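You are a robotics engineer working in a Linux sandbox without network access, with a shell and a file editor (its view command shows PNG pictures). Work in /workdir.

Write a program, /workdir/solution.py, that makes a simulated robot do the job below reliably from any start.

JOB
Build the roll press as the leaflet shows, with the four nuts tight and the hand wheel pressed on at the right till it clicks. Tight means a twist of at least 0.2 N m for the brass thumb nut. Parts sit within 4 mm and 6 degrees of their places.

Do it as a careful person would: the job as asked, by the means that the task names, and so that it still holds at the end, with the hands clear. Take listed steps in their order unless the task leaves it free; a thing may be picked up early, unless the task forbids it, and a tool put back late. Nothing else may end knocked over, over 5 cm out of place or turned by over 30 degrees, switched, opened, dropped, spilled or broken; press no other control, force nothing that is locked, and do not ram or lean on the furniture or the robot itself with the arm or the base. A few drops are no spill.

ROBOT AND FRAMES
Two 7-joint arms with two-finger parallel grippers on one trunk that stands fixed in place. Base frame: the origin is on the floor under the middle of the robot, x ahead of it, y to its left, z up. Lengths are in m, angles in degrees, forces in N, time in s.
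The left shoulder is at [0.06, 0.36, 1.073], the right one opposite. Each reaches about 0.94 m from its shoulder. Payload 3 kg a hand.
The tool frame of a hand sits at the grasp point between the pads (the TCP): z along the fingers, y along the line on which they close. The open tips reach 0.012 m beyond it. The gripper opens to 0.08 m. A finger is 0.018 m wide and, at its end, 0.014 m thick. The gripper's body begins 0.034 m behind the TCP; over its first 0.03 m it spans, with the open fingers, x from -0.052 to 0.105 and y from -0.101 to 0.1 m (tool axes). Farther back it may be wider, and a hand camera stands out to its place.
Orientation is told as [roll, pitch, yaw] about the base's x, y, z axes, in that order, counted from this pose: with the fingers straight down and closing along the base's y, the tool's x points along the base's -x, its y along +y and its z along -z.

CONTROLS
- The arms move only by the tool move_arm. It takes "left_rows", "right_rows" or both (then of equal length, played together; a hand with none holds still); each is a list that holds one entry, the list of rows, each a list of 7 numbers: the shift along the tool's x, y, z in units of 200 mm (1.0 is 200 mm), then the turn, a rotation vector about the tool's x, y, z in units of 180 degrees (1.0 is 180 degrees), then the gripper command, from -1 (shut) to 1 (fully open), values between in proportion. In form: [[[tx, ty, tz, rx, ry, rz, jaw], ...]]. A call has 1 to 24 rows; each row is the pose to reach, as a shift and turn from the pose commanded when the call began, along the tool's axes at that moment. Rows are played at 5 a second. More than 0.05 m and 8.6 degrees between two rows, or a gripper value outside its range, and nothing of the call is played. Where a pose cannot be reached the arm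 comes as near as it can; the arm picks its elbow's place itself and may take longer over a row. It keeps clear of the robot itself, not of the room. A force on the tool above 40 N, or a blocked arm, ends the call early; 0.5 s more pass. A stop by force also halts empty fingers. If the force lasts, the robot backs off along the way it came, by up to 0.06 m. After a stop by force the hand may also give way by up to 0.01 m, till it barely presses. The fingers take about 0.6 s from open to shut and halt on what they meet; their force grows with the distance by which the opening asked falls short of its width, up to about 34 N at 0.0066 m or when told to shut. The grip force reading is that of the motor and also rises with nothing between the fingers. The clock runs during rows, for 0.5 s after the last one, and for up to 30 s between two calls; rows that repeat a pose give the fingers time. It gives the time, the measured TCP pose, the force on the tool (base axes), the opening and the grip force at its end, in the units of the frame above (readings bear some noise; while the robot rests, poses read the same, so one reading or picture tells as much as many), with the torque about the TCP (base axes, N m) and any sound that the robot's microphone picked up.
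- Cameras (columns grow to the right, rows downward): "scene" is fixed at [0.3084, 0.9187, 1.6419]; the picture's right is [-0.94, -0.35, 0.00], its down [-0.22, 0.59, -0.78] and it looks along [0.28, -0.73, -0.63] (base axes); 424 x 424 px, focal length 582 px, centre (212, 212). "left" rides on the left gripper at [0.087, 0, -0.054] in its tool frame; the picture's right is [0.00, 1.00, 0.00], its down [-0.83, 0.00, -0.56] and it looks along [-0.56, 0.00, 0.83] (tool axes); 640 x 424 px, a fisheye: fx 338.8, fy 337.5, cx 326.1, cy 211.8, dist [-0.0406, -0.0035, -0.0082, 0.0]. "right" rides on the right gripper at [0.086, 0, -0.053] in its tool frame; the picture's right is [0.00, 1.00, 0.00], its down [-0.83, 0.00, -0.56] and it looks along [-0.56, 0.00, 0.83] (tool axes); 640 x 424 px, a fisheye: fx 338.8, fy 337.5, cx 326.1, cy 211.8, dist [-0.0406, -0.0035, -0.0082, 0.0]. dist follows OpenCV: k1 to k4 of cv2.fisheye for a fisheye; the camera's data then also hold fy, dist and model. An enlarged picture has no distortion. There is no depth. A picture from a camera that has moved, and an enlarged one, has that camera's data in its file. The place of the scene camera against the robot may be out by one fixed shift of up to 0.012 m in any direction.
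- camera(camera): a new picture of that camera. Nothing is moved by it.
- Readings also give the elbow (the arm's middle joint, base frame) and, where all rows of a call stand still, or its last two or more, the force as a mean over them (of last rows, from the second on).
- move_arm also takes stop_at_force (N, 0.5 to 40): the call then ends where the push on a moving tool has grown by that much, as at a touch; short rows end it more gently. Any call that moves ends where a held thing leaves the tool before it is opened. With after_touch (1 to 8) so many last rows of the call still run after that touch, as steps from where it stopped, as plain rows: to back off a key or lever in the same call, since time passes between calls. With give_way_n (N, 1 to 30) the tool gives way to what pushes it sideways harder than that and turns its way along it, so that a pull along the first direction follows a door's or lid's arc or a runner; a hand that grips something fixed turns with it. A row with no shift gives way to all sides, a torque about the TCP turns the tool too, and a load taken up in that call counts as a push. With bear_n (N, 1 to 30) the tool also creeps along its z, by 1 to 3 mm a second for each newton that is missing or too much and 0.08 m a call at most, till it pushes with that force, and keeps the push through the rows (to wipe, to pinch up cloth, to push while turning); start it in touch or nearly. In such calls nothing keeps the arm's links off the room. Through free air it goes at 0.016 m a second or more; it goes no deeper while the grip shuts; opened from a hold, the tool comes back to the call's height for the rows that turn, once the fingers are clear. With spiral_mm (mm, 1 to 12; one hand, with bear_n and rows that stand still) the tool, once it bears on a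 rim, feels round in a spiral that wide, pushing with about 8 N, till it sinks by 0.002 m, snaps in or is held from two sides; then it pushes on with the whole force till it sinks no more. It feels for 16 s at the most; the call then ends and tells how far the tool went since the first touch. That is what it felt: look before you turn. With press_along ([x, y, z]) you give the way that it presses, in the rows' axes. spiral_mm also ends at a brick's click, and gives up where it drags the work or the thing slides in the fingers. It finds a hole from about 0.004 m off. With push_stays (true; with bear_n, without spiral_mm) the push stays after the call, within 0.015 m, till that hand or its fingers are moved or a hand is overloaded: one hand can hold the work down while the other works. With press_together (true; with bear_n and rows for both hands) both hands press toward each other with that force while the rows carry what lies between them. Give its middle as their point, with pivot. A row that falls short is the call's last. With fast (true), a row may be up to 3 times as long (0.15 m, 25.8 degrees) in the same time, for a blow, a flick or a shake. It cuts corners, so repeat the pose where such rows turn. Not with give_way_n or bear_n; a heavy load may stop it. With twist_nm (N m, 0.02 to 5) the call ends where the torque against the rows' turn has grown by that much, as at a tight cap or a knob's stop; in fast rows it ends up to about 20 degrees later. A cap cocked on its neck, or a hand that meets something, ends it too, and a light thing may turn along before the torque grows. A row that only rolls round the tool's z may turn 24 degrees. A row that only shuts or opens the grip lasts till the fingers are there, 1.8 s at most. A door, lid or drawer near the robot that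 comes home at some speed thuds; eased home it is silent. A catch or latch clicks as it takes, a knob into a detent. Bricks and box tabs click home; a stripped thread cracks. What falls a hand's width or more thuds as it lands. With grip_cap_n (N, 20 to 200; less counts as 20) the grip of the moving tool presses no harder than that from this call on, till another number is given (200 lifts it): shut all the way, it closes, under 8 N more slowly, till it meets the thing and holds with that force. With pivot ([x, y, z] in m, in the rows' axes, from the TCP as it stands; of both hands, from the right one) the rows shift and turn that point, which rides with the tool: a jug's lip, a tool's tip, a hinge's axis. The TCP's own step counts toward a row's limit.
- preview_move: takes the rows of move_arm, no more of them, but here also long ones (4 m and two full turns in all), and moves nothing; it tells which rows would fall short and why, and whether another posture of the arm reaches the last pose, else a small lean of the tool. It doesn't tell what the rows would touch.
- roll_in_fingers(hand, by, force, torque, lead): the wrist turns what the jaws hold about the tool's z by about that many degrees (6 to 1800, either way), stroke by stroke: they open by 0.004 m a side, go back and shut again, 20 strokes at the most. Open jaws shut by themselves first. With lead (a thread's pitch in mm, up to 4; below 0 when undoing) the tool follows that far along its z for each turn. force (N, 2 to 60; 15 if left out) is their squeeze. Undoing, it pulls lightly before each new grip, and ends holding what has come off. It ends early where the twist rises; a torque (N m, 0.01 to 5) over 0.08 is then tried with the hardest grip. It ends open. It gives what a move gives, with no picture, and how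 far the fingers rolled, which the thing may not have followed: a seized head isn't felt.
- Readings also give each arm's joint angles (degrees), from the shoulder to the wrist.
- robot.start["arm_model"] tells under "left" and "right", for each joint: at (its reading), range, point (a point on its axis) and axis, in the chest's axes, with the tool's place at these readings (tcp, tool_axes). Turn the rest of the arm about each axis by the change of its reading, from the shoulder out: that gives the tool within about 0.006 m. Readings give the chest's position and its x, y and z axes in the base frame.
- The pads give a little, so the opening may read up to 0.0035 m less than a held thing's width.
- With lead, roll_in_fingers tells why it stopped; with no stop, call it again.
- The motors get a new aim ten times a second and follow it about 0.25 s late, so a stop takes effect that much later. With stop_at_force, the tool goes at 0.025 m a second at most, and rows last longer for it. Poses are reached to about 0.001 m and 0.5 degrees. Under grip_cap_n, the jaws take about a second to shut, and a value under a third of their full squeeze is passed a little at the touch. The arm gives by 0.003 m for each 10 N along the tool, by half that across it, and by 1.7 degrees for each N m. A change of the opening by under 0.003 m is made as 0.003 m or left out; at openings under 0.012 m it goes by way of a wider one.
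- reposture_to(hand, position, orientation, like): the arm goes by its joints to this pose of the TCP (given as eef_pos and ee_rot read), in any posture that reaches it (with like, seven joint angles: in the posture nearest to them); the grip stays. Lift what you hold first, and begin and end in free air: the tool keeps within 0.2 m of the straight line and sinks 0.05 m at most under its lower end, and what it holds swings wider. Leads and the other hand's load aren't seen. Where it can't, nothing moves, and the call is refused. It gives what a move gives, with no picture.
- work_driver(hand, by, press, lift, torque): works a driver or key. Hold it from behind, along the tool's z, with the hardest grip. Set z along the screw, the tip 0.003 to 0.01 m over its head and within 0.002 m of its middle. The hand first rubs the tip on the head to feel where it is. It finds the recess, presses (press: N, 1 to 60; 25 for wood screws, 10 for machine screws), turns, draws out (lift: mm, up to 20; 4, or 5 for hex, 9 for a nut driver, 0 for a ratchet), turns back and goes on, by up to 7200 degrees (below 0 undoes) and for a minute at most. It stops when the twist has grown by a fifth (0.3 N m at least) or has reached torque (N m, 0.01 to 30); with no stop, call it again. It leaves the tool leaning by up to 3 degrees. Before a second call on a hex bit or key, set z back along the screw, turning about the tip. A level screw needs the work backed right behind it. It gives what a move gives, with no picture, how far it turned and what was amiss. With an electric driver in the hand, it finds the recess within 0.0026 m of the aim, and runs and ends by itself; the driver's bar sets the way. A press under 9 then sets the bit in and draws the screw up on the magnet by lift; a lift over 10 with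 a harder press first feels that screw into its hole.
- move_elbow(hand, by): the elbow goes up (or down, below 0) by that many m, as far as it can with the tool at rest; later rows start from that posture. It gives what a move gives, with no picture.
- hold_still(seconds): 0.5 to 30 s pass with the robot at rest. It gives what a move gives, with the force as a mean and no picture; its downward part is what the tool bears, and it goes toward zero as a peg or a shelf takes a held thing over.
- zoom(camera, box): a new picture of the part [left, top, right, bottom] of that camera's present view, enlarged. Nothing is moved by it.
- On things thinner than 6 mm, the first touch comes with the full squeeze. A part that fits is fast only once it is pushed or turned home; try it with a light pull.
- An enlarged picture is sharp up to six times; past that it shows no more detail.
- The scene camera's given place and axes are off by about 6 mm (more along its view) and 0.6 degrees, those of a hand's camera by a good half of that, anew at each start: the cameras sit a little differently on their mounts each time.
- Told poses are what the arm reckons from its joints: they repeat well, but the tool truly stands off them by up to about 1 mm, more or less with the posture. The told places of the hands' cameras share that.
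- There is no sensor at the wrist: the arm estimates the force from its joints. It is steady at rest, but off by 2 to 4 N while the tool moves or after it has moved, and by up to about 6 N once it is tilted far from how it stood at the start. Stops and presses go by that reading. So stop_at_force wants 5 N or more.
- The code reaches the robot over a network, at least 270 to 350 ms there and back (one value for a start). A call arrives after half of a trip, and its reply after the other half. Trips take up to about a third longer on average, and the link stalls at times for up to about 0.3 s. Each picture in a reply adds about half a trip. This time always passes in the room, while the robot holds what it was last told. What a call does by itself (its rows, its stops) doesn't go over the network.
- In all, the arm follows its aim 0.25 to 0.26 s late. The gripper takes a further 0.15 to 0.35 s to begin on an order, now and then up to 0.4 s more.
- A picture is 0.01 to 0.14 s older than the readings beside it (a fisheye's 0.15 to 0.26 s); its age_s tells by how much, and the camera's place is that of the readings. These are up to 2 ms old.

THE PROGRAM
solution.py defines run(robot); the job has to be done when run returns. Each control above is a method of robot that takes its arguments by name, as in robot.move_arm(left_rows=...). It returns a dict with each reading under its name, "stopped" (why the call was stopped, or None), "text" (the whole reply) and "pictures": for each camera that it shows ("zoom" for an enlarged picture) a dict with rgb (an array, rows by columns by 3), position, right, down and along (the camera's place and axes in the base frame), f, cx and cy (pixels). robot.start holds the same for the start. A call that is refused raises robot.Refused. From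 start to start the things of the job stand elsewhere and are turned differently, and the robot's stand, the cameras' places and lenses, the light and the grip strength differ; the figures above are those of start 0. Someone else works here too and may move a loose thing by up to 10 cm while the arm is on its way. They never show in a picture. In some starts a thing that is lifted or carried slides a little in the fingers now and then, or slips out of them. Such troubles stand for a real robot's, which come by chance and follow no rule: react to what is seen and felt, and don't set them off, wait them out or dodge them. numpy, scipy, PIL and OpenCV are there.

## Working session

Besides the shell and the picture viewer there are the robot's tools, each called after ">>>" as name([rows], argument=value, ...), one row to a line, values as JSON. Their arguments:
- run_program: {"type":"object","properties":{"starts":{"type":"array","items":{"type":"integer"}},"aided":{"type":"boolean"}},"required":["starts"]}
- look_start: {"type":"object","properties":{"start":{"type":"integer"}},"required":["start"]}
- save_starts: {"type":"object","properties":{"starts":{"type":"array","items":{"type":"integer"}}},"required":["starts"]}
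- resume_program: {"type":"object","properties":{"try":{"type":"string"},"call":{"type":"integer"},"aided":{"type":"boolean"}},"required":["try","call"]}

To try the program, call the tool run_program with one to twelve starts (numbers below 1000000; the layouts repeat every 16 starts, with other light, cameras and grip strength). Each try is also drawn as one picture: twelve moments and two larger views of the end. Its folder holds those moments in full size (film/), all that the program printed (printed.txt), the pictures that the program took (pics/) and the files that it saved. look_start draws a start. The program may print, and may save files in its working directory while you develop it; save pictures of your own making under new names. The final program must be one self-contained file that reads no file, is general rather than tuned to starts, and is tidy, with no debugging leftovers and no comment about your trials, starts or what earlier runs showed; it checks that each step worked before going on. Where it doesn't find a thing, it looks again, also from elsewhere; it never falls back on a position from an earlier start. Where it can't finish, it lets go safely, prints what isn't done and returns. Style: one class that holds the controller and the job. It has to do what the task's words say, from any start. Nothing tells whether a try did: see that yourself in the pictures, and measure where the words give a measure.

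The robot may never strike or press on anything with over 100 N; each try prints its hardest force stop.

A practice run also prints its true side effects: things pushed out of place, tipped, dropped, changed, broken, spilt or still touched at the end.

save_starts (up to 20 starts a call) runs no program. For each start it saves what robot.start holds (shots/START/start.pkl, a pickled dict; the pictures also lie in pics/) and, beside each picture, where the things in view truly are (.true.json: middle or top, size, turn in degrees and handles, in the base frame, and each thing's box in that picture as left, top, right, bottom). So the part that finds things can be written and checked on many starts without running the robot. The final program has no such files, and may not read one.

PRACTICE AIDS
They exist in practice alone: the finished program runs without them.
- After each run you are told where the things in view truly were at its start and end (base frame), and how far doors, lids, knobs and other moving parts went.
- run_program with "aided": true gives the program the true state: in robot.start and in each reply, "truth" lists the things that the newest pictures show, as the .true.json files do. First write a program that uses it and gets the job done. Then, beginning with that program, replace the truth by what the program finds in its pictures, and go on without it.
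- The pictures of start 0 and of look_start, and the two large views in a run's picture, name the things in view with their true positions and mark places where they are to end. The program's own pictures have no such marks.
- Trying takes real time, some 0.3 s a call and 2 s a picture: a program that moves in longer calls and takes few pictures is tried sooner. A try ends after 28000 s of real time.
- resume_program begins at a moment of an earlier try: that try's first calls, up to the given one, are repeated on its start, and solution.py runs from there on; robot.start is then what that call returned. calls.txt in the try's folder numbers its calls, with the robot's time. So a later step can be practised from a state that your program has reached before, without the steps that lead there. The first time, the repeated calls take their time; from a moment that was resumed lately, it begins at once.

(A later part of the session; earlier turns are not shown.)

>>> run_program(starts=[0,1,3,7,11,14], aided=true)

```text
start 0: the program ran to its end; ended at 56 s after 39 calls; force stops 0; side effects: none; picture: runs/005_start0/film.png
truly, at the start (base frame, m): black saddle block middle [0.58, -0.038, 0.754], turned -174.0 degrees; black saddle block middle [0.789, 0.351, 0.754], turned 97.0 degrees; bronze middle block middle [0.886, 0.109, 0.757], turned -166.0 degrees; bronze middle block middle [0.657, 0.246, 0.757], turned -48.0 degrees; silver cap block middle [0.751, 0.082, 0.752], turned -76.0 degrees; silver cap block middle [0.652, -0.013, 0.752], turned -101.0 degrees; short steel roll middle [0.892, -0.384, 0.763], turned -179.0 degrees; long drive roll middle [0.826, -0.396, 0.763], turned -179.0 degrees; red die spring middle [0.701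, -0.257, 0.752], turned -123.0 degrees; red die spring middle [0.748, -0.549, 0.752], turned -86.0 degrees; red die spring middle [0.627, -0.429, 0.752], turned -12.0 degrees; red die spring middle [0.618, -0.199, 0.752], turned -87.0 degrees; brass thumb nut middle [0.623, -0.251, 0.748], turned -16.0 degrees; brass thumb nut middle [0.687, -0.385, 0.748], turned 25.0 degrees; brass thumb nut middle [0.584, -0.335, 0.748], turned 56.0 degrees; brass thumb nut middle [0.66, -0.487, 0.748], turned 118.0 degrees
truly, at the end (base frame, m): black saddle block middle [0.58, -0.038, 0.754], turned -174.0 degrees; black saddle block middle [0.789, 0.351, 0.754], turned 97.0 degrees; bronze middle block middle [0.886, 0.109, 0.757], turned -166.0 degrees; bronze middle block middle [0.657, 0.246, 0.757], turned -48.0 degrees; silver cap block middle [0.751, 0.082, 0.752], turned -76.0 degrees; silver cap block middle [0.652, -0.013, 0.752], turned -101.0 degrees; short steel roll middle [0.892, -0.384, 0.763], turned -179.0 degrees; long drive roll middle [0.826, -0.396, 0.763], turned -179.0 degrees; red die spring middle [0.701, -0.257, 0.752], turned -123.0 degrees; red die spring middle [0.748, -0.549, 0.752], turned -86.0 degrees; red die spring middle [0.627, -0.429, 0.752], turned -12.0 degrees; red die spring middle [0.618, -0.199, 0.752], turned -87.0 degrees; brass thumb nut middle [0.623, -0.251, 0.748], turned -16.0 degrees; brass thumb nut middle [0.687, -0.385, 0.748], turned 25.0 degrees; brass thumb nut middle [0.584, -0.335, 0.748], turned 56.0 degrees; brass thumb nut middle [0.66, -0.487, 0.748], turned 118.0 degrees
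ped': None, 'text': 'every row is in reach', 'every row is in reach': '', 'truth': [{'name': 'black saddle block', 'centre': [0.58, -0.038, 0.754], 'size': [0.02, 0.076, 0.028], 'yaw': -174.0, 'tilt': 0, 'foot_top_z': [0.74, 0.768]}, {'name': 'black saddle block', 'centre': [0.789, 0.351, 0.754], 'size': [0.02, 0.076, 0.028], 'yaw': 97.0, 'tilt': 0, 'foot_top_z': [0.74, 0.768]}, {'name': 'bronze middle block', 'centre': [0.886, 0.109, 0.757], 'size': [0.02, 0.076, 0.035], 'yaw': -166.0, 'tilt': 0, 'foot_top_z': [0.74, 0.775]}, {'name': 'bronze middle block', 'centre': [0.657, 0.246, 0.757], 'size': [0.02, 0.076, 0.035], 'yaw': -48.0, 'tilt': 0, 'foot_top_z': [0.74, 0.775]}, {'name': 'silver cap block', 'centre': [0.751, 0.082, 0.752], 'size': [0.02, 0.076, 0.025], 'yaw': -76.0, 'tilt': 0, 'foot_top_z': [0.74, 0.765]}, {'name': 'silver cap block', 'centre': [0.652, -0.013, 0.752], 'size': [0.02, 0.076, 0.025], 'yaw': -101.0, 'tilt': 0, 'foot_top_z': [0.74, 0.765]}, {'name': 'short steel roll', 'centre': [0.892, -0.384, 0.763], 'size': [0.034, 0.034, 0.127], 'yaw': -179.0, 'tilt': 90, 'foot_top_z': [0.745, 0.781]}, {'name': 'long drive roll', 'centre': [0.826, -0.396, 0.763], 'size': [0.034, 0.034, 0.15], 'yaw': -179.0, 'tilt': 90, 'foot_top_z': [0.745, 0.781]}, {'name': 'red die spring', 'centre': [0.701, -0.257, 0.752], 'size': [0.018, 0.018, 0.025], 'yaw': -123.0, 'tilt': 0, 'foot_top_z': [0.74, 0.765]}, {'name': 'red die spring', 'centre': [0.748, -0.549, 0.752], 'size': [0.018, 0.018, 0.025], 'yaw': -86.0, 'tilt': 0, 'foot_top_z': [0.74, 0.765]}, {'name': 'red die spring', 'centre': [0.627, -0.429, 0.752], 'size': [0.018, 0.018, 0.025], 'yaw': -12.0, 'tilt': 0, 'foot_top_z': [0.74, 0.765]}, {'name': 'red die spring', 'centre': [0.618, -0.199, 0.752], 'size': [0.018, 0.018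, 0.025], 'yaw': -87.0, 'tilt': 0, 'foot_top_z': [0.74, 0.765]}, {'name': 'brass thumb nut', 'centre': [0.623, -0.251, 0.748], 'size': [0.026, 0.026, 0.016], 'yaw': -16.0, 'tilt': 0, 'foot_top_z': [0.74, 0.756]}, {'name': 'brass thumb nut', 'centre': [0.687, -0.385, 0.748], 'size': [0.026, 0.026, 0.016], 'yaw': 25.0, 'tilt': 0, 'foot_top_z': [0.74, 0.756]}, {'name': 'brass thumb nut', 'centre': [0.584, -0.335, 0.748], 'size': [0.026, 0.026, 0.016], 'yaw': 56.0, 'tilt': 0, 'foot_top_z': [0.74, 0.756]}, {'name': 'brass thumb nut', 'centre': [0.66, -0.487, 0.748], 'size': [0.026, 0.026, 0.016], 'yaw': 118.0, 'tilt': 0, 'foot_top_z': [0.74, 0.756]}], 'pictures': {}}
real 113.81650233268738

start 1: the program ran to its end; ended at 54 s after 39 calls; force stops 0; side effects: none; picture: runs/005_start1/film.png
truly, at the start (base frame, m): black saddle block middle [0.657, 0.058, 0.754], turned 167.0 degrees; black saddle block middle [0.65, 0.5, 0.754], turned 49.0 degrees; bronze middle block middle [0.748, 0.279, 0.757], turned 119.0 degrees; bronze middle block middle [0.627, 0.379, 0.757], turned -148.0 degrees; silver cap block middle [0.731, 0.405, 0.752], turned 87.0 degrees; silver cap block middle [0.902, 0.164, 0.752], turned 69.0 degrees; short steel roll middle [0.769, -0.199, 0.763], turned 170.0 degrees; long drive roll middle [0.702, -0.199, 0.763], turned 170.0 degrees; red die spring middle [0.648, -0.02, 0.752], turned -121.0 degrees; red die spring middle [0.746, -0.419, 0.752], turned 42.0 degrees; red die spring middle [0.787, -0.323, 0.752], turned 75.0 degrees; red die spring middle [0.751, -0.083, 0.752], turned -92.0 degrees; brass thumb nut middle [0.843, -0.073, 0.748], turned -93.0 degrees; brass thumb nut middle [0.596, -0.04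, 0.748], turned -110.0 degrees; brass thumb nut middle [0.591, -0.139, 0.748], turned -148.0 degrees; brass thumb nut middle [0.588, -0.339, 0.748], turned -72.0 degrees
truly, at the end (base frame, m): black saddle block middle [0.657, 0.058, 0.754], turned 167.0 degrees; black saddle block middle [0.65, 0.5, 0.754], turned 49.0 degrees; bronze middle block middle [0.748, 0.279, 0.757], turned 119.0 degrees; bronze middle block middle [0.627, 0.379, 0.757], turned -148.0 degrees; silver cap block middle [0.731, 0.405, 0.752], turned 87.0 degrees; silver cap block middle [0.902, 0.164, 0.752], turned 69.0 degrees; short steel roll middle [0.769, -0.199, 0.763], turned 170.0 degrees; long drive roll middle [0.702, -0.199, 0.763], turned 170.0 degrees; red die spring middle [0.648, -0.02, 0.752], turned -121.0 degrees; red die spring middle [0.746, -0.419, 0.752], turned 42.0 degrees; red die spring middle [0.787, -0.323, 0.752], turned 75.0 degrees; red die spring middle [0.751, -0.083, 0.752], turned -92.0 degrees; brass thumb nut middle [0.843, -0.073, 0.748], turned -93.0 degrees; brass thumb nut middle [0.596, -0.04, 0.748], turned -110.0 degrees; brass thumb nut middle [0.591, -0.139, 0.748], turned -148.0 degrees; brass thumb nut middle [0.588, -0.339, 0.748], turned -72.0 degrees
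}}
{'stopped': None, 'text': 'every row is in reach', 'every row is in reach': '', 'truth': [{'name': 'black saddle block', 'centre': [0.657, 0.058, 0.754], 'size': [0.02, 0.076, 0.028], 'yaw': 167.0, 'tilt': 0, 'foot_top_z': [0.74, 0.768]}, {'name': 'black saddle block', 'centre': [0.65, 0.5, 0.754], 'size': [0.02, 0.076, 0.028], 'yaw': 49.0, 'tilt': 0, 'foot_top_z': [0.74, 0.768]}, {'name': 'bronze middle block', 'centre': [0.748, 0.279, 0.757], 'size': [0.02, 0.076, 0.035], 'yaw': 119.0, 'tilt': 0, 'foot_top_z': [0.74, 0.775]}, {'name': 'bronze middle block', 'centre': [0.627, 0.379, 0.757], 'size': [0.02, 0.076, 0.035], 'yaw': -148.0, 'tilt': 0, 'foot_top_z': [0.74, 0.775]}, {'name': 'silver cap block', 'centre': [0.731, 0.405, 0.752], 'size': [0.02, 0.076, 0.025], 'yaw': 87.0, 'tilt': 0, 'foot_top_z': [0.74, 0.765]}, {'name': 'silver cap block', 'centre': [0.902, 0.164, 0.752], 'size': [0.02, 0.076, 0.025], 'yaw': 69.0, 'tilt': 0, 'foot_top_z': [0.74, 0.765]}, {'name': 'short steel roll', 'centre': [0.769, -0.199, 0.763], 'size': [0.034, 0.034, 0.127], 'yaw': 170.0, 'tilt': 90, 'foot_top_z': [0.745, 0.781]}, {'name': 'long drive roll', 'centre': [0.702, -0.199, 0.763], 'size': [0.034, 0.034, 0.15], 'yaw': 170.0, 'tilt': 90, 'foot_top_z': [0.745, 0.781]}, {'name': 'red die spring', 'centre': [0.648, -0.02, 0.752], 'size': [0.018, 0.018, 0.025], 'yaw': -121.0, 'tilt': 0, 'foot_top_z': [0.74, 0.765]}, {'name': 'red die spring', 'centre': [0.746, -0.419, 0.752], 'size': [0.018, 0.018, 0.025], 'yaw': 42.0, 'tilt': 0, 'foot_top_z': [0.74, 0.765]}, {'name': 'red die spring', 'centre': [0.787, -0.323, 0.752], 'size': [0.018, 0.018, 0.025], 'yaw': 75.0, 'tilt': 0, 'foot_top_z': [0.74, 0.765]}, {'name': 'red die spring', 'centre': [0.751, -0.083, 0.752], 'size': [0.018, 0.018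, 0.025], 'yaw': -92.0, 'tilt': 0, 'foot_top_z': [0.74, 0.765]}, {'name': 'brass thumb nut', 'centre': [0.843, -0.073, 0.748], 'size': [0.026, 0.026, 0.016], 'yaw': -93.0, 'tilt': 0, 'foot_top_z': [0.74, 0.756]}, {'name': 'brass thumb nut', 'centre': [0.596, -0.04, 0.748], 'size': [0.026, 0.026, 0.016], 'yaw': -110.0, 'tilt': 0, 'foot_top_z': [0.74, 0.756]}, {'name': 'brass thumb nut', 'centre': [0.591, -0.139, 0.748], 'size': [0.026, 0.026, 0.016], 'yaw': -148.0, 'tilt': 0, 'foot_top_z': [0.74, 0.756]}, {'name': 'brass thumb nut', 'centre': [0.588, -0.339, 0.748], 'size': [0.026, 0.026, 0.016], 'yaw': -72.0, 'tilt': 0, 'foot_top_z': [0.74, 0.756]}], 'pictures': {}}
real 105.50862717628479

start 3: the program ran to its end; ended at 57 s after 39 calls; force stops 0; side effects: none; picture: runs/005_start3/film.png
truly, at the start (base frame, m): black saddle block middle [0.693, 0.342, 0.754], turned -87.0 degrees; black saddle block middle [0.642, 0.518, 0.754], turned 5.0 degrees; bronze middle block middle [0.844, 0.28, 0.757], turned 134.0 degrees; bronze middle block middle [0.65, 0.035, 0.757], turned -61.0 degrees; silver cap block middle [0.722, 0.495, 0.752], turned 26.0 degrees; silver cap block middle [0.891, 0.133, 0.752], turned -135.0 degrees; short steel roll middle [0.908, -0.252, 0.763], turned -171.0 degrees; long drive roll middle [0.845, -0.273, 0.763], turned -171.0 degrees; red die spring middle [0.762, -0.145, 0.752], turned 34.0 degrees; red die spring middle [0.616, -0.145, 0.752], turned -58.0 degrees; red die spring middle [0.582, -0.202, 0.752], turned -50.0 degrees; red die spring middle [0.606, -0.402, 0.752], turned 36.0 degrees; brass thumb nut middle [0.661, -0.145, 0.748], turned 155.0 degrees; brass thumb nut middle [0.714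, -0.325, 0.748], turned 83.0 degrees; brass thumb nut middle [0.618, -0.322, 0.748], turned -46.0 degrees; brass thumb nut middle [0.794, -0.415, 0.748], turned -19.0 degrees
truly, at the end (base frame, m): black saddle block middle [0.693, 0.342, 0.754], turned -87.0 degrees; black saddle block middle [0.642, 0.518, 0.754], turned 5.0 degrees; bronze middle block middle [0.844, 0.28, 0.757], turned 134.0 degrees; bronze middle block middle [0.65, 0.035, 0.757], turned -61.0 degrees; silver cap block middle [0.722, 0.495, 0.752], turned 26.0 degrees; silver cap block middle [0.891, 0.133, 0.752], turned -135.0 degrees; short steel roll middle [0.908, -0.252, 0.763], turned -171.0 degrees; long drive roll middle [0.845, -0.273, 0.763], turned -171.0 degrees; red die spring middle [0.762, -0.145, 0.752], turned 34.0 degrees; red die spring middle [0.616, -0.145, 0.752], turned -58.0 degrees; red die spring middle [0.582, -0.202, 0.752], turned -50.0 degrees; red die spring middle [0.606, -0.402, 0.752], turned 36.0 degrees; brass thumb nut middle [0.661, -0.145, 0.748], turned 155.0 degrees; brass thumb nut middle [0.714, -0.325, 0.748], turned 83.0 degrees; brass thumb nut middle [0.618, -0.322, 0.748], turned -46.0 degrees; brass thumb nut middle [0.794, -0.415, 0.748], turned -19.0 degrees
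}
{'stopped': None, 'text': 'every row is in reach', 'every row is in reach': '', 'truth': [{'name': 'black saddle block', 'centre': [0.693, 0.342, 0.754], 'size': [0.02, 0.076, 0.028], 'yaw': -87.0, 'tilt': 0, 'foot_top_z': [0.74, 0.768]}, {'name': 'black saddle block', 'centre': [0.642, 0.518, 0.754], 'size': [0.02, 0.076, 0.028], 'yaw': 5.0, 'tilt': 0, 'foot_top_z': [0.74, 0.768]}, {'name': 'bronze middle block', 'centre': [0.844, 0.28, 0.757], 'size': [0.02, 0.076, 0.035], 'yaw': 134.0, 'tilt': 0, 'foot_top_z': [0.74, 0.775]}, {'name': 'bronze middle block', 'centre': [0.65, 0.035, 0.757], 'size': [0.02, 0.076, 0.035], 'yaw': -61.0, 'tilt': 0, 'foot_top_z': [0.74, 0.775]}, {'name': 'silver cap block', 'centre': [0.722, 0.495, 0.752], 'size': [0.02, 0.076, 0.025], 'yaw': 26.0, 'tilt': 0, 'foot_top_z': [0.74, 0.765]}, {'name': 'silver cap block', 'centre': [0.891, 0.133, 0.752], 'size': [0.02, 0.076, 0.025], 'yaw': -135.0, 'tilt': 0, 'foot_top_z': [0.74, 0.765]}, {'name': 'short steel roll', 'centre': [0.908, -0.252, 0.763], 'size': [0.034, 0.034, 0.127], 'yaw': -171.0, 'tilt': 90, 'foot_top_z': [0.745, 0.781]}, {'name': 'long drive roll', 'centre': [0.845, -0.273, 0.763], 'size': [0.034, 0.034, 0.15], 'yaw': -171.0, 'tilt': 90, 'foot_top_z': [0.745, 0.781]}, {'name': 'red die spring', 'centre': [0.762, -0.145, 0.752], 'size': [0.018, 0.018, 0.025], 'yaw': 34.0, 'tilt': 0, 'foot_top_z': [0.74, 0.765]}, {'name': 'red die spring', 'centre': [0.616, -0.145, 0.752], 'size': [0.018, 0.018, 0.025], 'yaw': -58.0, 'tilt': 0, 'foot_top_z': [0.74, 0.765]}, {'name': 'red die spring', 'centre': [0.582, -0.202, 0.752], 'size': [0.018, 0.018, 0.025], 'yaw': -50.0, 'tilt': 0, 'foot_top_z': [0.74, 0.765]}, {'name': 'red die spring', 'centre': [0.606, -0.402, 0.752], 'size': [0.018, 0.018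, 0.025], 'yaw': 36.0, 'tilt': 0, 'foot_top_z': [0.74, 0.765]}, {'name': 'brass thumb nut', 'centre': [0.661, -0.145, 0.748], 'size': [0.026, 0.026, 0.016], 'yaw': 155.0, 'tilt': 0, 'foot_top_z': [0.74, 0.756]}, {'name': 'brass thumb nut', 'centre': [0.714, -0.325, 0.748], 'size': [0.026, 0.026, 0.016], 'yaw': 83.0, 'tilt': 0, 'foot_top_z': [0.74, 0.756]}, {'name': 'brass thumb nut', 'centre': [0.618, -0.322, 0.748], 'size': [0.026, 0.026, 0.016], 'yaw': -46.0, 'tilt': 0, 'foot_top_z': [0.74, 0.756]}, {'name': 'brass thumb nut', 'centre': [0.794, -0.415, 0.748], 'size': [0.026, 0.026, 0.016], 'yaw': -19.0, 'tilt': 0, 'foot_top_z': [0.74, 0.756]}], 'pictures': {}}
real 107.87816905975342

start 7: the program ran to its end; ended at 54 s after 39 calls; force stops 0; side effects: none; picture: runs/005_start7/film.png
truly, at the start (base frame, m): black saddle block middle [0.718, 0.451, 0.754], turned 159.0 degrees; black saddle block middle [0.699, 0.658, 0.754], turned 40.0 degrees; bronze middle block middle [0.633, 0.482, 0.757], turned -98.0 degrees; bronze middle block middle [0.848, 0.426, 0.757], turned -55.0 degrees; silver cap block middle [0.627, 0.668, 0.752], turned -11.0 degrees; silver cap block middle [0.668, 0.262, 0.752], turned 27.0 degrees; short steel roll middle [0.842, -0.077, 0.763], turned -144.0 degrees; long drive roll middle [0.796, -0.125, 0.763], turned -144.0 degrees; red die spring middle [0.735, 0.031, 0.752], turned 108.0 degrees; red die spring middle [0.693, 0.067, 0.752], turned -47.0 degrees; red die spring middle [0.65, 0.112, 0.752], turned 70.0 degrees; red die spring middle [0.706, -0.242, 0.752], turned 145.0 degrees; brass thumb nut middle [0.685, -0.014, 0.748], turned 44.0 degrees; brass thumb nut middle [0.604, -0.023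, 0.748], turned 136.0 degrees; brass thumb nut middle [0.593, -0.115, 0.748], turned -101.0 degrees; brass thumb nut middle [0.597, -0.277, 0.748], turned -144.0 degrees
truly, at the end (base frame, m): black saddle block middle [0.718, 0.451, 0.754], turned 159.0 degrees; black saddle block middle [0.699, 0.658, 0.754], turned 40.0 degrees; bronze middle block middle [0.633, 0.482, 0.757], turned -98.0 degrees; bronze middle block middle [0.848, 0.426, 0.757], turned -55.0 degrees; silver cap block middle [0.627, 0.668, 0.752], turned -11.0 degrees; silver cap block middle [0.668, 0.262, 0.752], turned 27.0 degrees; short steel roll middle [0.842, -0.077, 0.763], turned -144.0 degrees; long drive roll middle [0.796, -0.125, 0.763], turned -144.0 degrees; red die spring middle [0.735, 0.031, 0.752], turned 108.0 degrees; red die spring middle [0.693, 0.067, 0.752], turned -47.0 degrees; red die spring middle [0.65, 0.112, 0.752], turned 70.0 degrees; red die spring middle [0.706, -0.242, 0.752], turned 145.0 degrees; brass thumb nut middle [0.685, -0.014, 0.748], turned 44.0 degrees; brass thumb nut middle [0.604, -0.023, 0.748], turned 136.0 degrees; brass thumb nut middle [0.593, -0.115, 0.748], turned -101.0 degrees; brass thumb nut middle [0.597, -0.277, 0.748], turned -144.0 degrees
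}
{'stopped': None, 'text': 'every row is in reach', 'every row is in reach': '', 'truth': [{'name': 'black saddle block', 'centre': [0.718, 0.451, 0.754], 'size': [0.02, 0.076, 0.028], 'yaw': 159.0, 'tilt': 0, 'foot_top_z': [0.74, 0.768]}, {'name': 'black saddle block', 'centre': [0.699, 0.658, 0.754], 'size': [0.02, 0.076, 0.028], 'yaw': 40.0, 'tilt': 0, 'foot_top_z': [0.74, 0.768]}, {'name': 'bronze middle block', 'centre': [0.633, 0.482, 0.757], 'size': [0.02, 0.076, 0.035], 'yaw': -98.0, 'tilt': 0, 'foot_top_z': [0.74, 0.775]}, {'name': 'bronze middle block', 'centre': [0.848, 0.426, 0.757], 'size': [0.02, 0.076, 0.035], 'yaw': -55.0, 'tilt': 0, 'foot_top_z': [0.74, 0.775]}, {'name': 'silver cap block', 'centre': [0.627, 0.668, 0.752], 'size': [0.02, 0.076, 0.025], 'yaw': -11.0, 'tilt': 0, 'foot_top_z': [0.74, 0.765]}, {'name': 'silver cap block', 'centre': [0.668, 0.262, 0.752], 'size': [0.02, 0.076, 0.025], 'yaw': 27.0, 'tilt': 0, 'foot_top_z': [0.74, 0.765]}, {'name': 'short steel roll', 'centre': [0.842, -0.077, 0.763], 'size': [0.034, 0.034, 0.127], 'yaw': -144.0, 'tilt': 90, 'foot_top_z': [0.745, 0.781]}, {'name': 'long drive roll', 'centre': [0.796, -0.125, 0.763], 'size': [0.034, 0.034, 0.15], 'yaw': -144.0, 'tilt': 90, 'foot_top_z': [0.745, 0.781]}, {'name': 'red die spring', 'centre': [0.735, 0.031, 0.752], 'size': [0.018, 0.018, 0.025], 'yaw': 108.0, 'tilt': 0, 'foot_top_z': [0.74, 0.765]}, {'name': 'red die spring', 'centre': [0.693, 0.067, 0.752], 'size': [0.018, 0.018, 0.025], 'yaw': -47.0, 'tilt': 0, 'foot_top_z': [0.74, 0.765]}, {'name': 'red die spring', 'centre': [0.65, 0.112, 0.752], 'size': [0.018, 0.018, 0.025], 'yaw': 70.0, 'tilt': 0, 'foot_top_z': [0.74, 0.765]}, {'name': 'red die spring', 'centre': [0.706, -0.242, 0.752], 'size': [0.018, 0.018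, 0.025], 'yaw': 145.0, 'tilt': 0, 'foot_top_z': [0.74, 0.765]}, {'name': 'brass thumb nut', 'centre': [0.685, -0.014, 0.748], 'size': [0.026, 0.026, 0.016], 'yaw': 44.0, 'tilt': 0, 'foot_top_z': [0.74, 0.756]}, {'name': 'brass thumb nut', 'centre': [0.604, -0.023, 0.748], 'size': [0.026, 0.026, 0.016], 'yaw': 136.0, 'tilt': 0, 'foot_top_z': [0.74, 0.756]}, {'name': 'brass thumb nut', 'centre': [0.593, -0.115, 0.748], 'size': [0.026, 0.026, 0.016], 'yaw': -101.0, 'tilt': 0, 'foot_top_z': [0.74, 0.756]}, {'name': 'brass thumb nut', 'centre': [0.597, -0.277, 0.748], 'size': [0.026, 0.026, 0.016], 'yaw': -144.0, 'tilt': 0, 'foot_top_z': [0.74, 0.756]}], 'pictures': {}}
real 106.0204291343689

start 11: the program ran to its end; ended at 54 s after 39 calls; force stops 0; side effects: none; picture: runs/005_start11/film.png
truly, at the start (base frame, m): black saddle block middle [0.856, 0.054, 0.754], turned -118.0 degrees; black saddle block middle [0.749, 0.108, 0.754], turned -146.0 degrees; bronze middle block middle [0.883, 0.217, 0.757], turned -65.0 degrees; bronze middle block middle [0.618, 0.368, 0.757], turned -129.0 degrees; silver cap block middle [0.763, 0.244, 0.752], turned 149.0 degrees; silver cap block middle [0.753, 0.374, 0.752], turned 58.0 degrees; short steel roll middle [0.81, -0.366, 0.763], turned -175.0 degrees; long drive roll middle [0.745, -0.383, 0.763], turned -175.0 degrees; red die spring middle [0.625, -0.082, 0.752], turned 47.0 degrees; red die spring middle [0.606, -0.259, 0.752], turned 55.0 degrees; red die spring middle [0.867, -0.177, 0.752], turned 109.0 degrees; red die spring middle [0.88, -0.283, 0.752], turned -12.0 degrees; brass thumb nut middle [0.704, -0.241, 0.748], turned 86.0 degrees; brass thumb nut middle [0.621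, -0.319, 0.748], turned -40.0 degrees; brass thumb nut middle [0.604, -0.37, 0.748], turned 21.0 degrees; brass thumb nut middle [0.689, -0.543, 0.748], turned -70.0 degrees
truly, at the end (base frame, m): black saddle block middle [0.856, 0.054, 0.754], turned -118.0 degrees; black saddle block middle [0.749, 0.108, 0.754], turned -146.0 degrees; bronze middle block middle [0.883, 0.217, 0.757], turned -65.0 degrees; bronze middle block middle [0.618, 0.368, 0.757], turned -129.0 degrees; silver cap block middle [0.763, 0.244, 0.752], turned 149.0 degrees; silver cap block middle [0.753, 0.374, 0.752], turned 58.0 degrees; short steel roll middle [0.81, -0.366, 0.763], turned -175.0 degrees; long drive roll middle [0.745, -0.383, 0.763], turned -175.0 degrees; red die spring middle [0.625, -0.082, 0.752], turned 47.0 degrees; red die spring middle [0.606, -0.259, 0.752], turned 55.0 degrees; red die spring middle [0.867, -0.177, 0.752], turned 109.0 degrees; red die spring middle [0.88, -0.283, 0.752], turned -12.0 degrees; brass thumb nut middle [0.704, -0.241, 0.748], turned 86.0 degrees; brass thumb nut middle [0.621, -0.319, 0.748], turned -40.0 degrees; brass thumb nut middle [0.604, -0.37, 0.748], turned 21.0 degrees; brass thumb nut middle [0.689, -0.543, 0.748], turned -70.0 degrees
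{'stopped': None, 'text': 'every row is in reach', 'every row is in reach': '', 'truth': [{'name': 'black saddle block', 'centre': [0.856, 0.054, 0.754], 'size': [0.02, 0.076, 0.028], 'yaw': -118.0, 'tilt': 0, 'foot_top_z': [0.74, 0.768]}, {'name': 'black saddle block', 'centre': [0.749, 0.108, 0.754], 'size': [0.02, 0.076, 0.028], 'yaw': -146.0, 'tilt': 0, 'foot_top_z': [0.74, 0.768]}, {'name': 'bronze middle block', 'centre': [0.883, 0.217, 0.757], 'size': [0.02, 0.076, 0.035], 'yaw': -65.0, 'tilt': 0, 'foot_top_z': [0.74, 0.775]}, {'name': 'bronze middle block', 'centre': [0.618, 0.368, 0.757], 'size': [0.02, 0.076, 0.035], 'yaw': -129.0, 'tilt': 0, 'foot_top_z': [0.74, 0.775]}, {'name': 'silver cap block', 'centre': [0.763, 0.244, 0.752], 'size': [0.02, 0.076, 0.025], 'yaw': 149.0, 'tilt': 0, 'foot_top_z': [0.74, 0.765]}, {'name': 'silver cap block', 'centre': [0.753, 0.374, 0.752], 'size': [0.02, 0.076, 0.025], 'yaw': 58.0, 'tilt': 0, 'foot_top_z': [0.74, 0.765]}, {'name': 'short steel roll', 'centre': [0.81, -0.366, 0.763], 'size': [0.034, 0.034, 0.127], 'yaw': -175.0, 'tilt': 90, 'foot_top_z': [0.745, 0.781]}, {'name': 'long drive roll', 'centre': [0.745, -0.383, 0.763], 'size': [0.034, 0.034, 0.15], 'yaw': -175.0, 'tilt': 90, 'foot_top_z': [0.745, 0.781]}, {'name': 'red die spring', 'centre': [0.625, -0.082, 0.752], 'size': [0.018, 0.018, 0.025], 'yaw': 47.0, 'tilt': 0, 'foot_top_z': [0.74, 0.765]}, {'name': 'red die spring', 'centre': [0.606, -0.259, 0.752], 'size': [0.018, 0.018, 0.025], 'yaw': 55.0, 'tilt': 0, 'foot_top_z': [0.74, 0.765]}, {'name': 'red die spring', 'centre': [0.867, -0.177, 0.752], 'size': [0.018, 0.018, 0.025], 'yaw': 109.0, 'tilt': 0, 'foot_top_z': [0.74, 0.765]}, {'name': 'red die spring', 'centre': [0.88, -0.283, 0.752], 'size': [0.018, 0.018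, 0.025], 'yaw': -12.0, 'tilt': 0, 'foot_top_z': [0.74, 0.765]}, {'name': 'brass thumb nut', 'centre': [0.704, -0.241, 0.748], 'size': [0.026, 0.026, 0.016], 'yaw': 86.0, 'tilt': 0, 'foot_top_z': [0.74, 0.756]}, {'name': 'brass thumb nut', 'centre': [0.621, -0.319, 0.748], 'size': [0.026, 0.026, 0.016], 'yaw': -40.0, 'tilt': 0, 'foot_top_z': [0.74, 0.756]}, {'name': 'brass thumb nut', 'centre': [0.604, -0.37, 0.748], 'size': [0.026, 0.026, 0.016], 'yaw': 21.0, 'tilt': 0, 'foot_top_z': [0.74, 0.756]}, {'name': 'brass thumb nut', 'centre': [0.689, -0.543, 0.748], 'size': [0.026, 0.026, 0.016], 'yaw': -70.0, 'tilt': 0, 'foot_top_z': [0.74, 0.756]}], 'pictures': {}}
real 104.57993936538696

start 14: the program ran to its end; ended at 57 s after 39 calls; force stops 0; side effects: none; picture: runs/005_start14/film.png
truly, at the start (base frame, m): black saddle block middle [0.767, 0.42, 0.754], turned 142.0 degrees; black saddle block middle [0.815, 0.314, 0.754], turned 175.0 degrees; bronze middle block middle [0.588, 0.375, 0.757], turned 32.0 degrees; bronze middle block middle [0.697, 0.255, 0.757], turned 43.0 degrees; silver cap block middle [0.697, 0.065, 0.752], turned -77.0 degrees; silver cap block middle [0.628, -0.049, 0.752], turned -108.0 degrees; short steel roll middle [0.82, -0.404, 0.763], turned -178.0 degrees; long drive roll middle [0.754, -0.417, 0.763], turned -178.0 degrees; red die spring middle [0.638, -0.125, 0.752], turned 55.0 degrees; red die spring middle [0.759, -0.28, 0.752], turned 83.0 degrees; red die spring middle [0.915, -0.274, 0.752], turned -151.0 degrees; red die spring middle [0.841, -0.53, 0.752], turned -147.0 degrees; brass thumb nut middle [0.674, -0.372, 0.748], turned 145.0 degrees; brass thumb nut middle [0.71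, -0.25, 0.748], turned 140.0 degrees; brass thumb nut middle [0.777, -0.527, 0.748], turned -100.0 degrees; brass thumb nut middle [0.695, -0.531, 0.748], turned 16.0 degrees
truly, at the end (base frame, m): black saddle block middle [0.767, 0.42, 0.754], turned 142.0 degrees; black saddle block middle [0.815, 0.314, 0.754], turned 175.0 degrees; bronze middle block middle [0.588, 0.375, 0.757], turned 32.0 degrees; bronze middle block middle [0.697, 0.255, 0.757], turned 43.0 degrees; silver cap block middle [0.697, 0.065, 0.752], turned -77.0 degrees; silver cap block middle [0.628, -0.049, 0.752], turned -108.0 degrees; short steel roll middle [0.82, -0.404, 0.763], turned -178.0 degrees; long drive roll middle [0.754, -0.417, 0.763], turned -178.0 degrees; red die spring middle [0.638, -0.125, 0.752], turned 55.0 degrees; red die spring middle [0.759, -0.28, 0.752], turned 83.0 degrees; red die spring middle [0.915, -0.274, 0.752], turned -151.0 degrees; red die spring middle [0.841, -0.53, 0.752], turned -147.0 degrees; brass thumb nut middle [0.674, -0.372, 0.748], turned 145.0 degrees; brass thumb nut middle [0.71, -0.25, 0.748], turned 140.0 degrees; brass thumb nut middle [0.777, -0.527, 0.748], turned -100.0 degrees; brass thumb nut middle [0.695, -0.531, 0.748], turned 16.0 degrees

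{'stopped': None, 'text': 'every row is in reach', 'every row is in reach': '', 'truth': [{'name': 'black saddle block', 'centre': [0.767, 0.42, 0.754], 'size': [0.02, 0.076, 0.028], 'yaw': 142.0, 'tilt': 0, 'foot_top_z': [0.74, 0.768]}, {'name': 'black saddle block', 'centre': [0.815, 0.314, 0.754], 'size': [0.02, 0.076, 0.028], 'yaw': 175.0, 'tilt': 0, 'foot_top_z': [0.74, 0.768]}, {'name': 'bronze middle block', 'centre': [0.588, 0.375, 0.757], 'size': [0.02, 0.076, 0.035], 'yaw': 32.0, 'tilt': 0, 'foot_top_z': [0.74, 0.775]}, {'name': 'bronze middle block', 'centre': [0.697, 0.255, 0.757], 'size': [0.02, 0.076, 0.035], 'yaw': 43.0, 'tilt': 0, 'foot_top_z': [0.74, 0.775]}, {'name': 'silver cap block', 'centre': [0.697, 0.065, 0.752], 'size': [0.02, 0.076, 0.025], 'yaw': -77.0, 'tilt': 0, 'foot_top_z': [0.74, 0.765]}, {'name': 'silver cap block', 'centre': [0.628, -0.049, 0.752], 'size': [0.02, 0.076, 0.025], 'yaw': -108.0, 'tilt': 0, 'foot_top_z': [0.74, 0.765]}, {'name': 'short steel roll', 'centre': [0.82, -0.404, 0.763], 'size': [0.034, 0.034, 0.127], 'yaw': -178.0, 'tilt': 90, 'foot_top_z': [0.745, 0.781]}, {'name': 'long drive roll', 'centre': [0.754, -0.417, 0.763], 'size': [0.034, 0.034, 0.15], 'yaw': -178.0, 'tilt': 90, 'foot_top_z': [0.745, 0.781]}, {'name': 'red die spring', 'centre': [0.638, -0.125, 0.752], 'size': [0.018, 0.018, 0.025], 'yaw': 55.0, 'tilt': 0, 'foot_top_z': [0.74, 0.765]}, {'name': 'red die spring', 'centre': [0.759, -0.28, 0.752], 'size': [0.018, 0.018, 0.025], 'yaw': 83.0, 'tilt': 0, 'foot_top_z': [0.74, 0.765]}, {'name': 'red die spring', 'centre': [0.915, -0.274, 0.752], 'size': [0.018, 0.018, 0.025], 'yaw': -151.0, 'tilt': 0, 'foot_top_z': [0.74, 0.765]}, {'name': 'red die spring', 'centre': [0.841, -0.53, 0.752], 'size': [0.018, 0.018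, 0.025], 'yaw': -147.0, 'tilt': 0, 'foot_top_z': [0.74, 0.765]}, {'name': 'brass thumb nut', 'centre': [0.674, -0.372, 0.748], 'size': [0.026, 0.026, 0.016], 'yaw': 145.0, 'tilt': 0, 'foot_top_z': [0.74, 0.756]}, {'name': 'brass thumb nut', 'centre': [0.71, -0.25, 0.748], 'size': [0.026, 0.026, 0.016], 'yaw': 140.0, 'tilt': 0, 'foot_top_z': [0.74, 0.756]}, {'name': 'brass thumb nut', 'centre': [0.777, -0.527, 0.748], 'size': [0.026, 0.026, 0.016], 'yaw': -100.0, 'tilt': 0, 'foot_top_z': [0.74, 0.756]}, {'name': 'brass thumb nut', 'centre': [0.695, -0.531, 0.748], 'size': [0.026, 0.026, 0.016], 'yaw': 16.0, 'tilt': 0, 'foot_top_z': [0.74, 0.756]}], 'pictures': {}}
real 111.70956444740295
```

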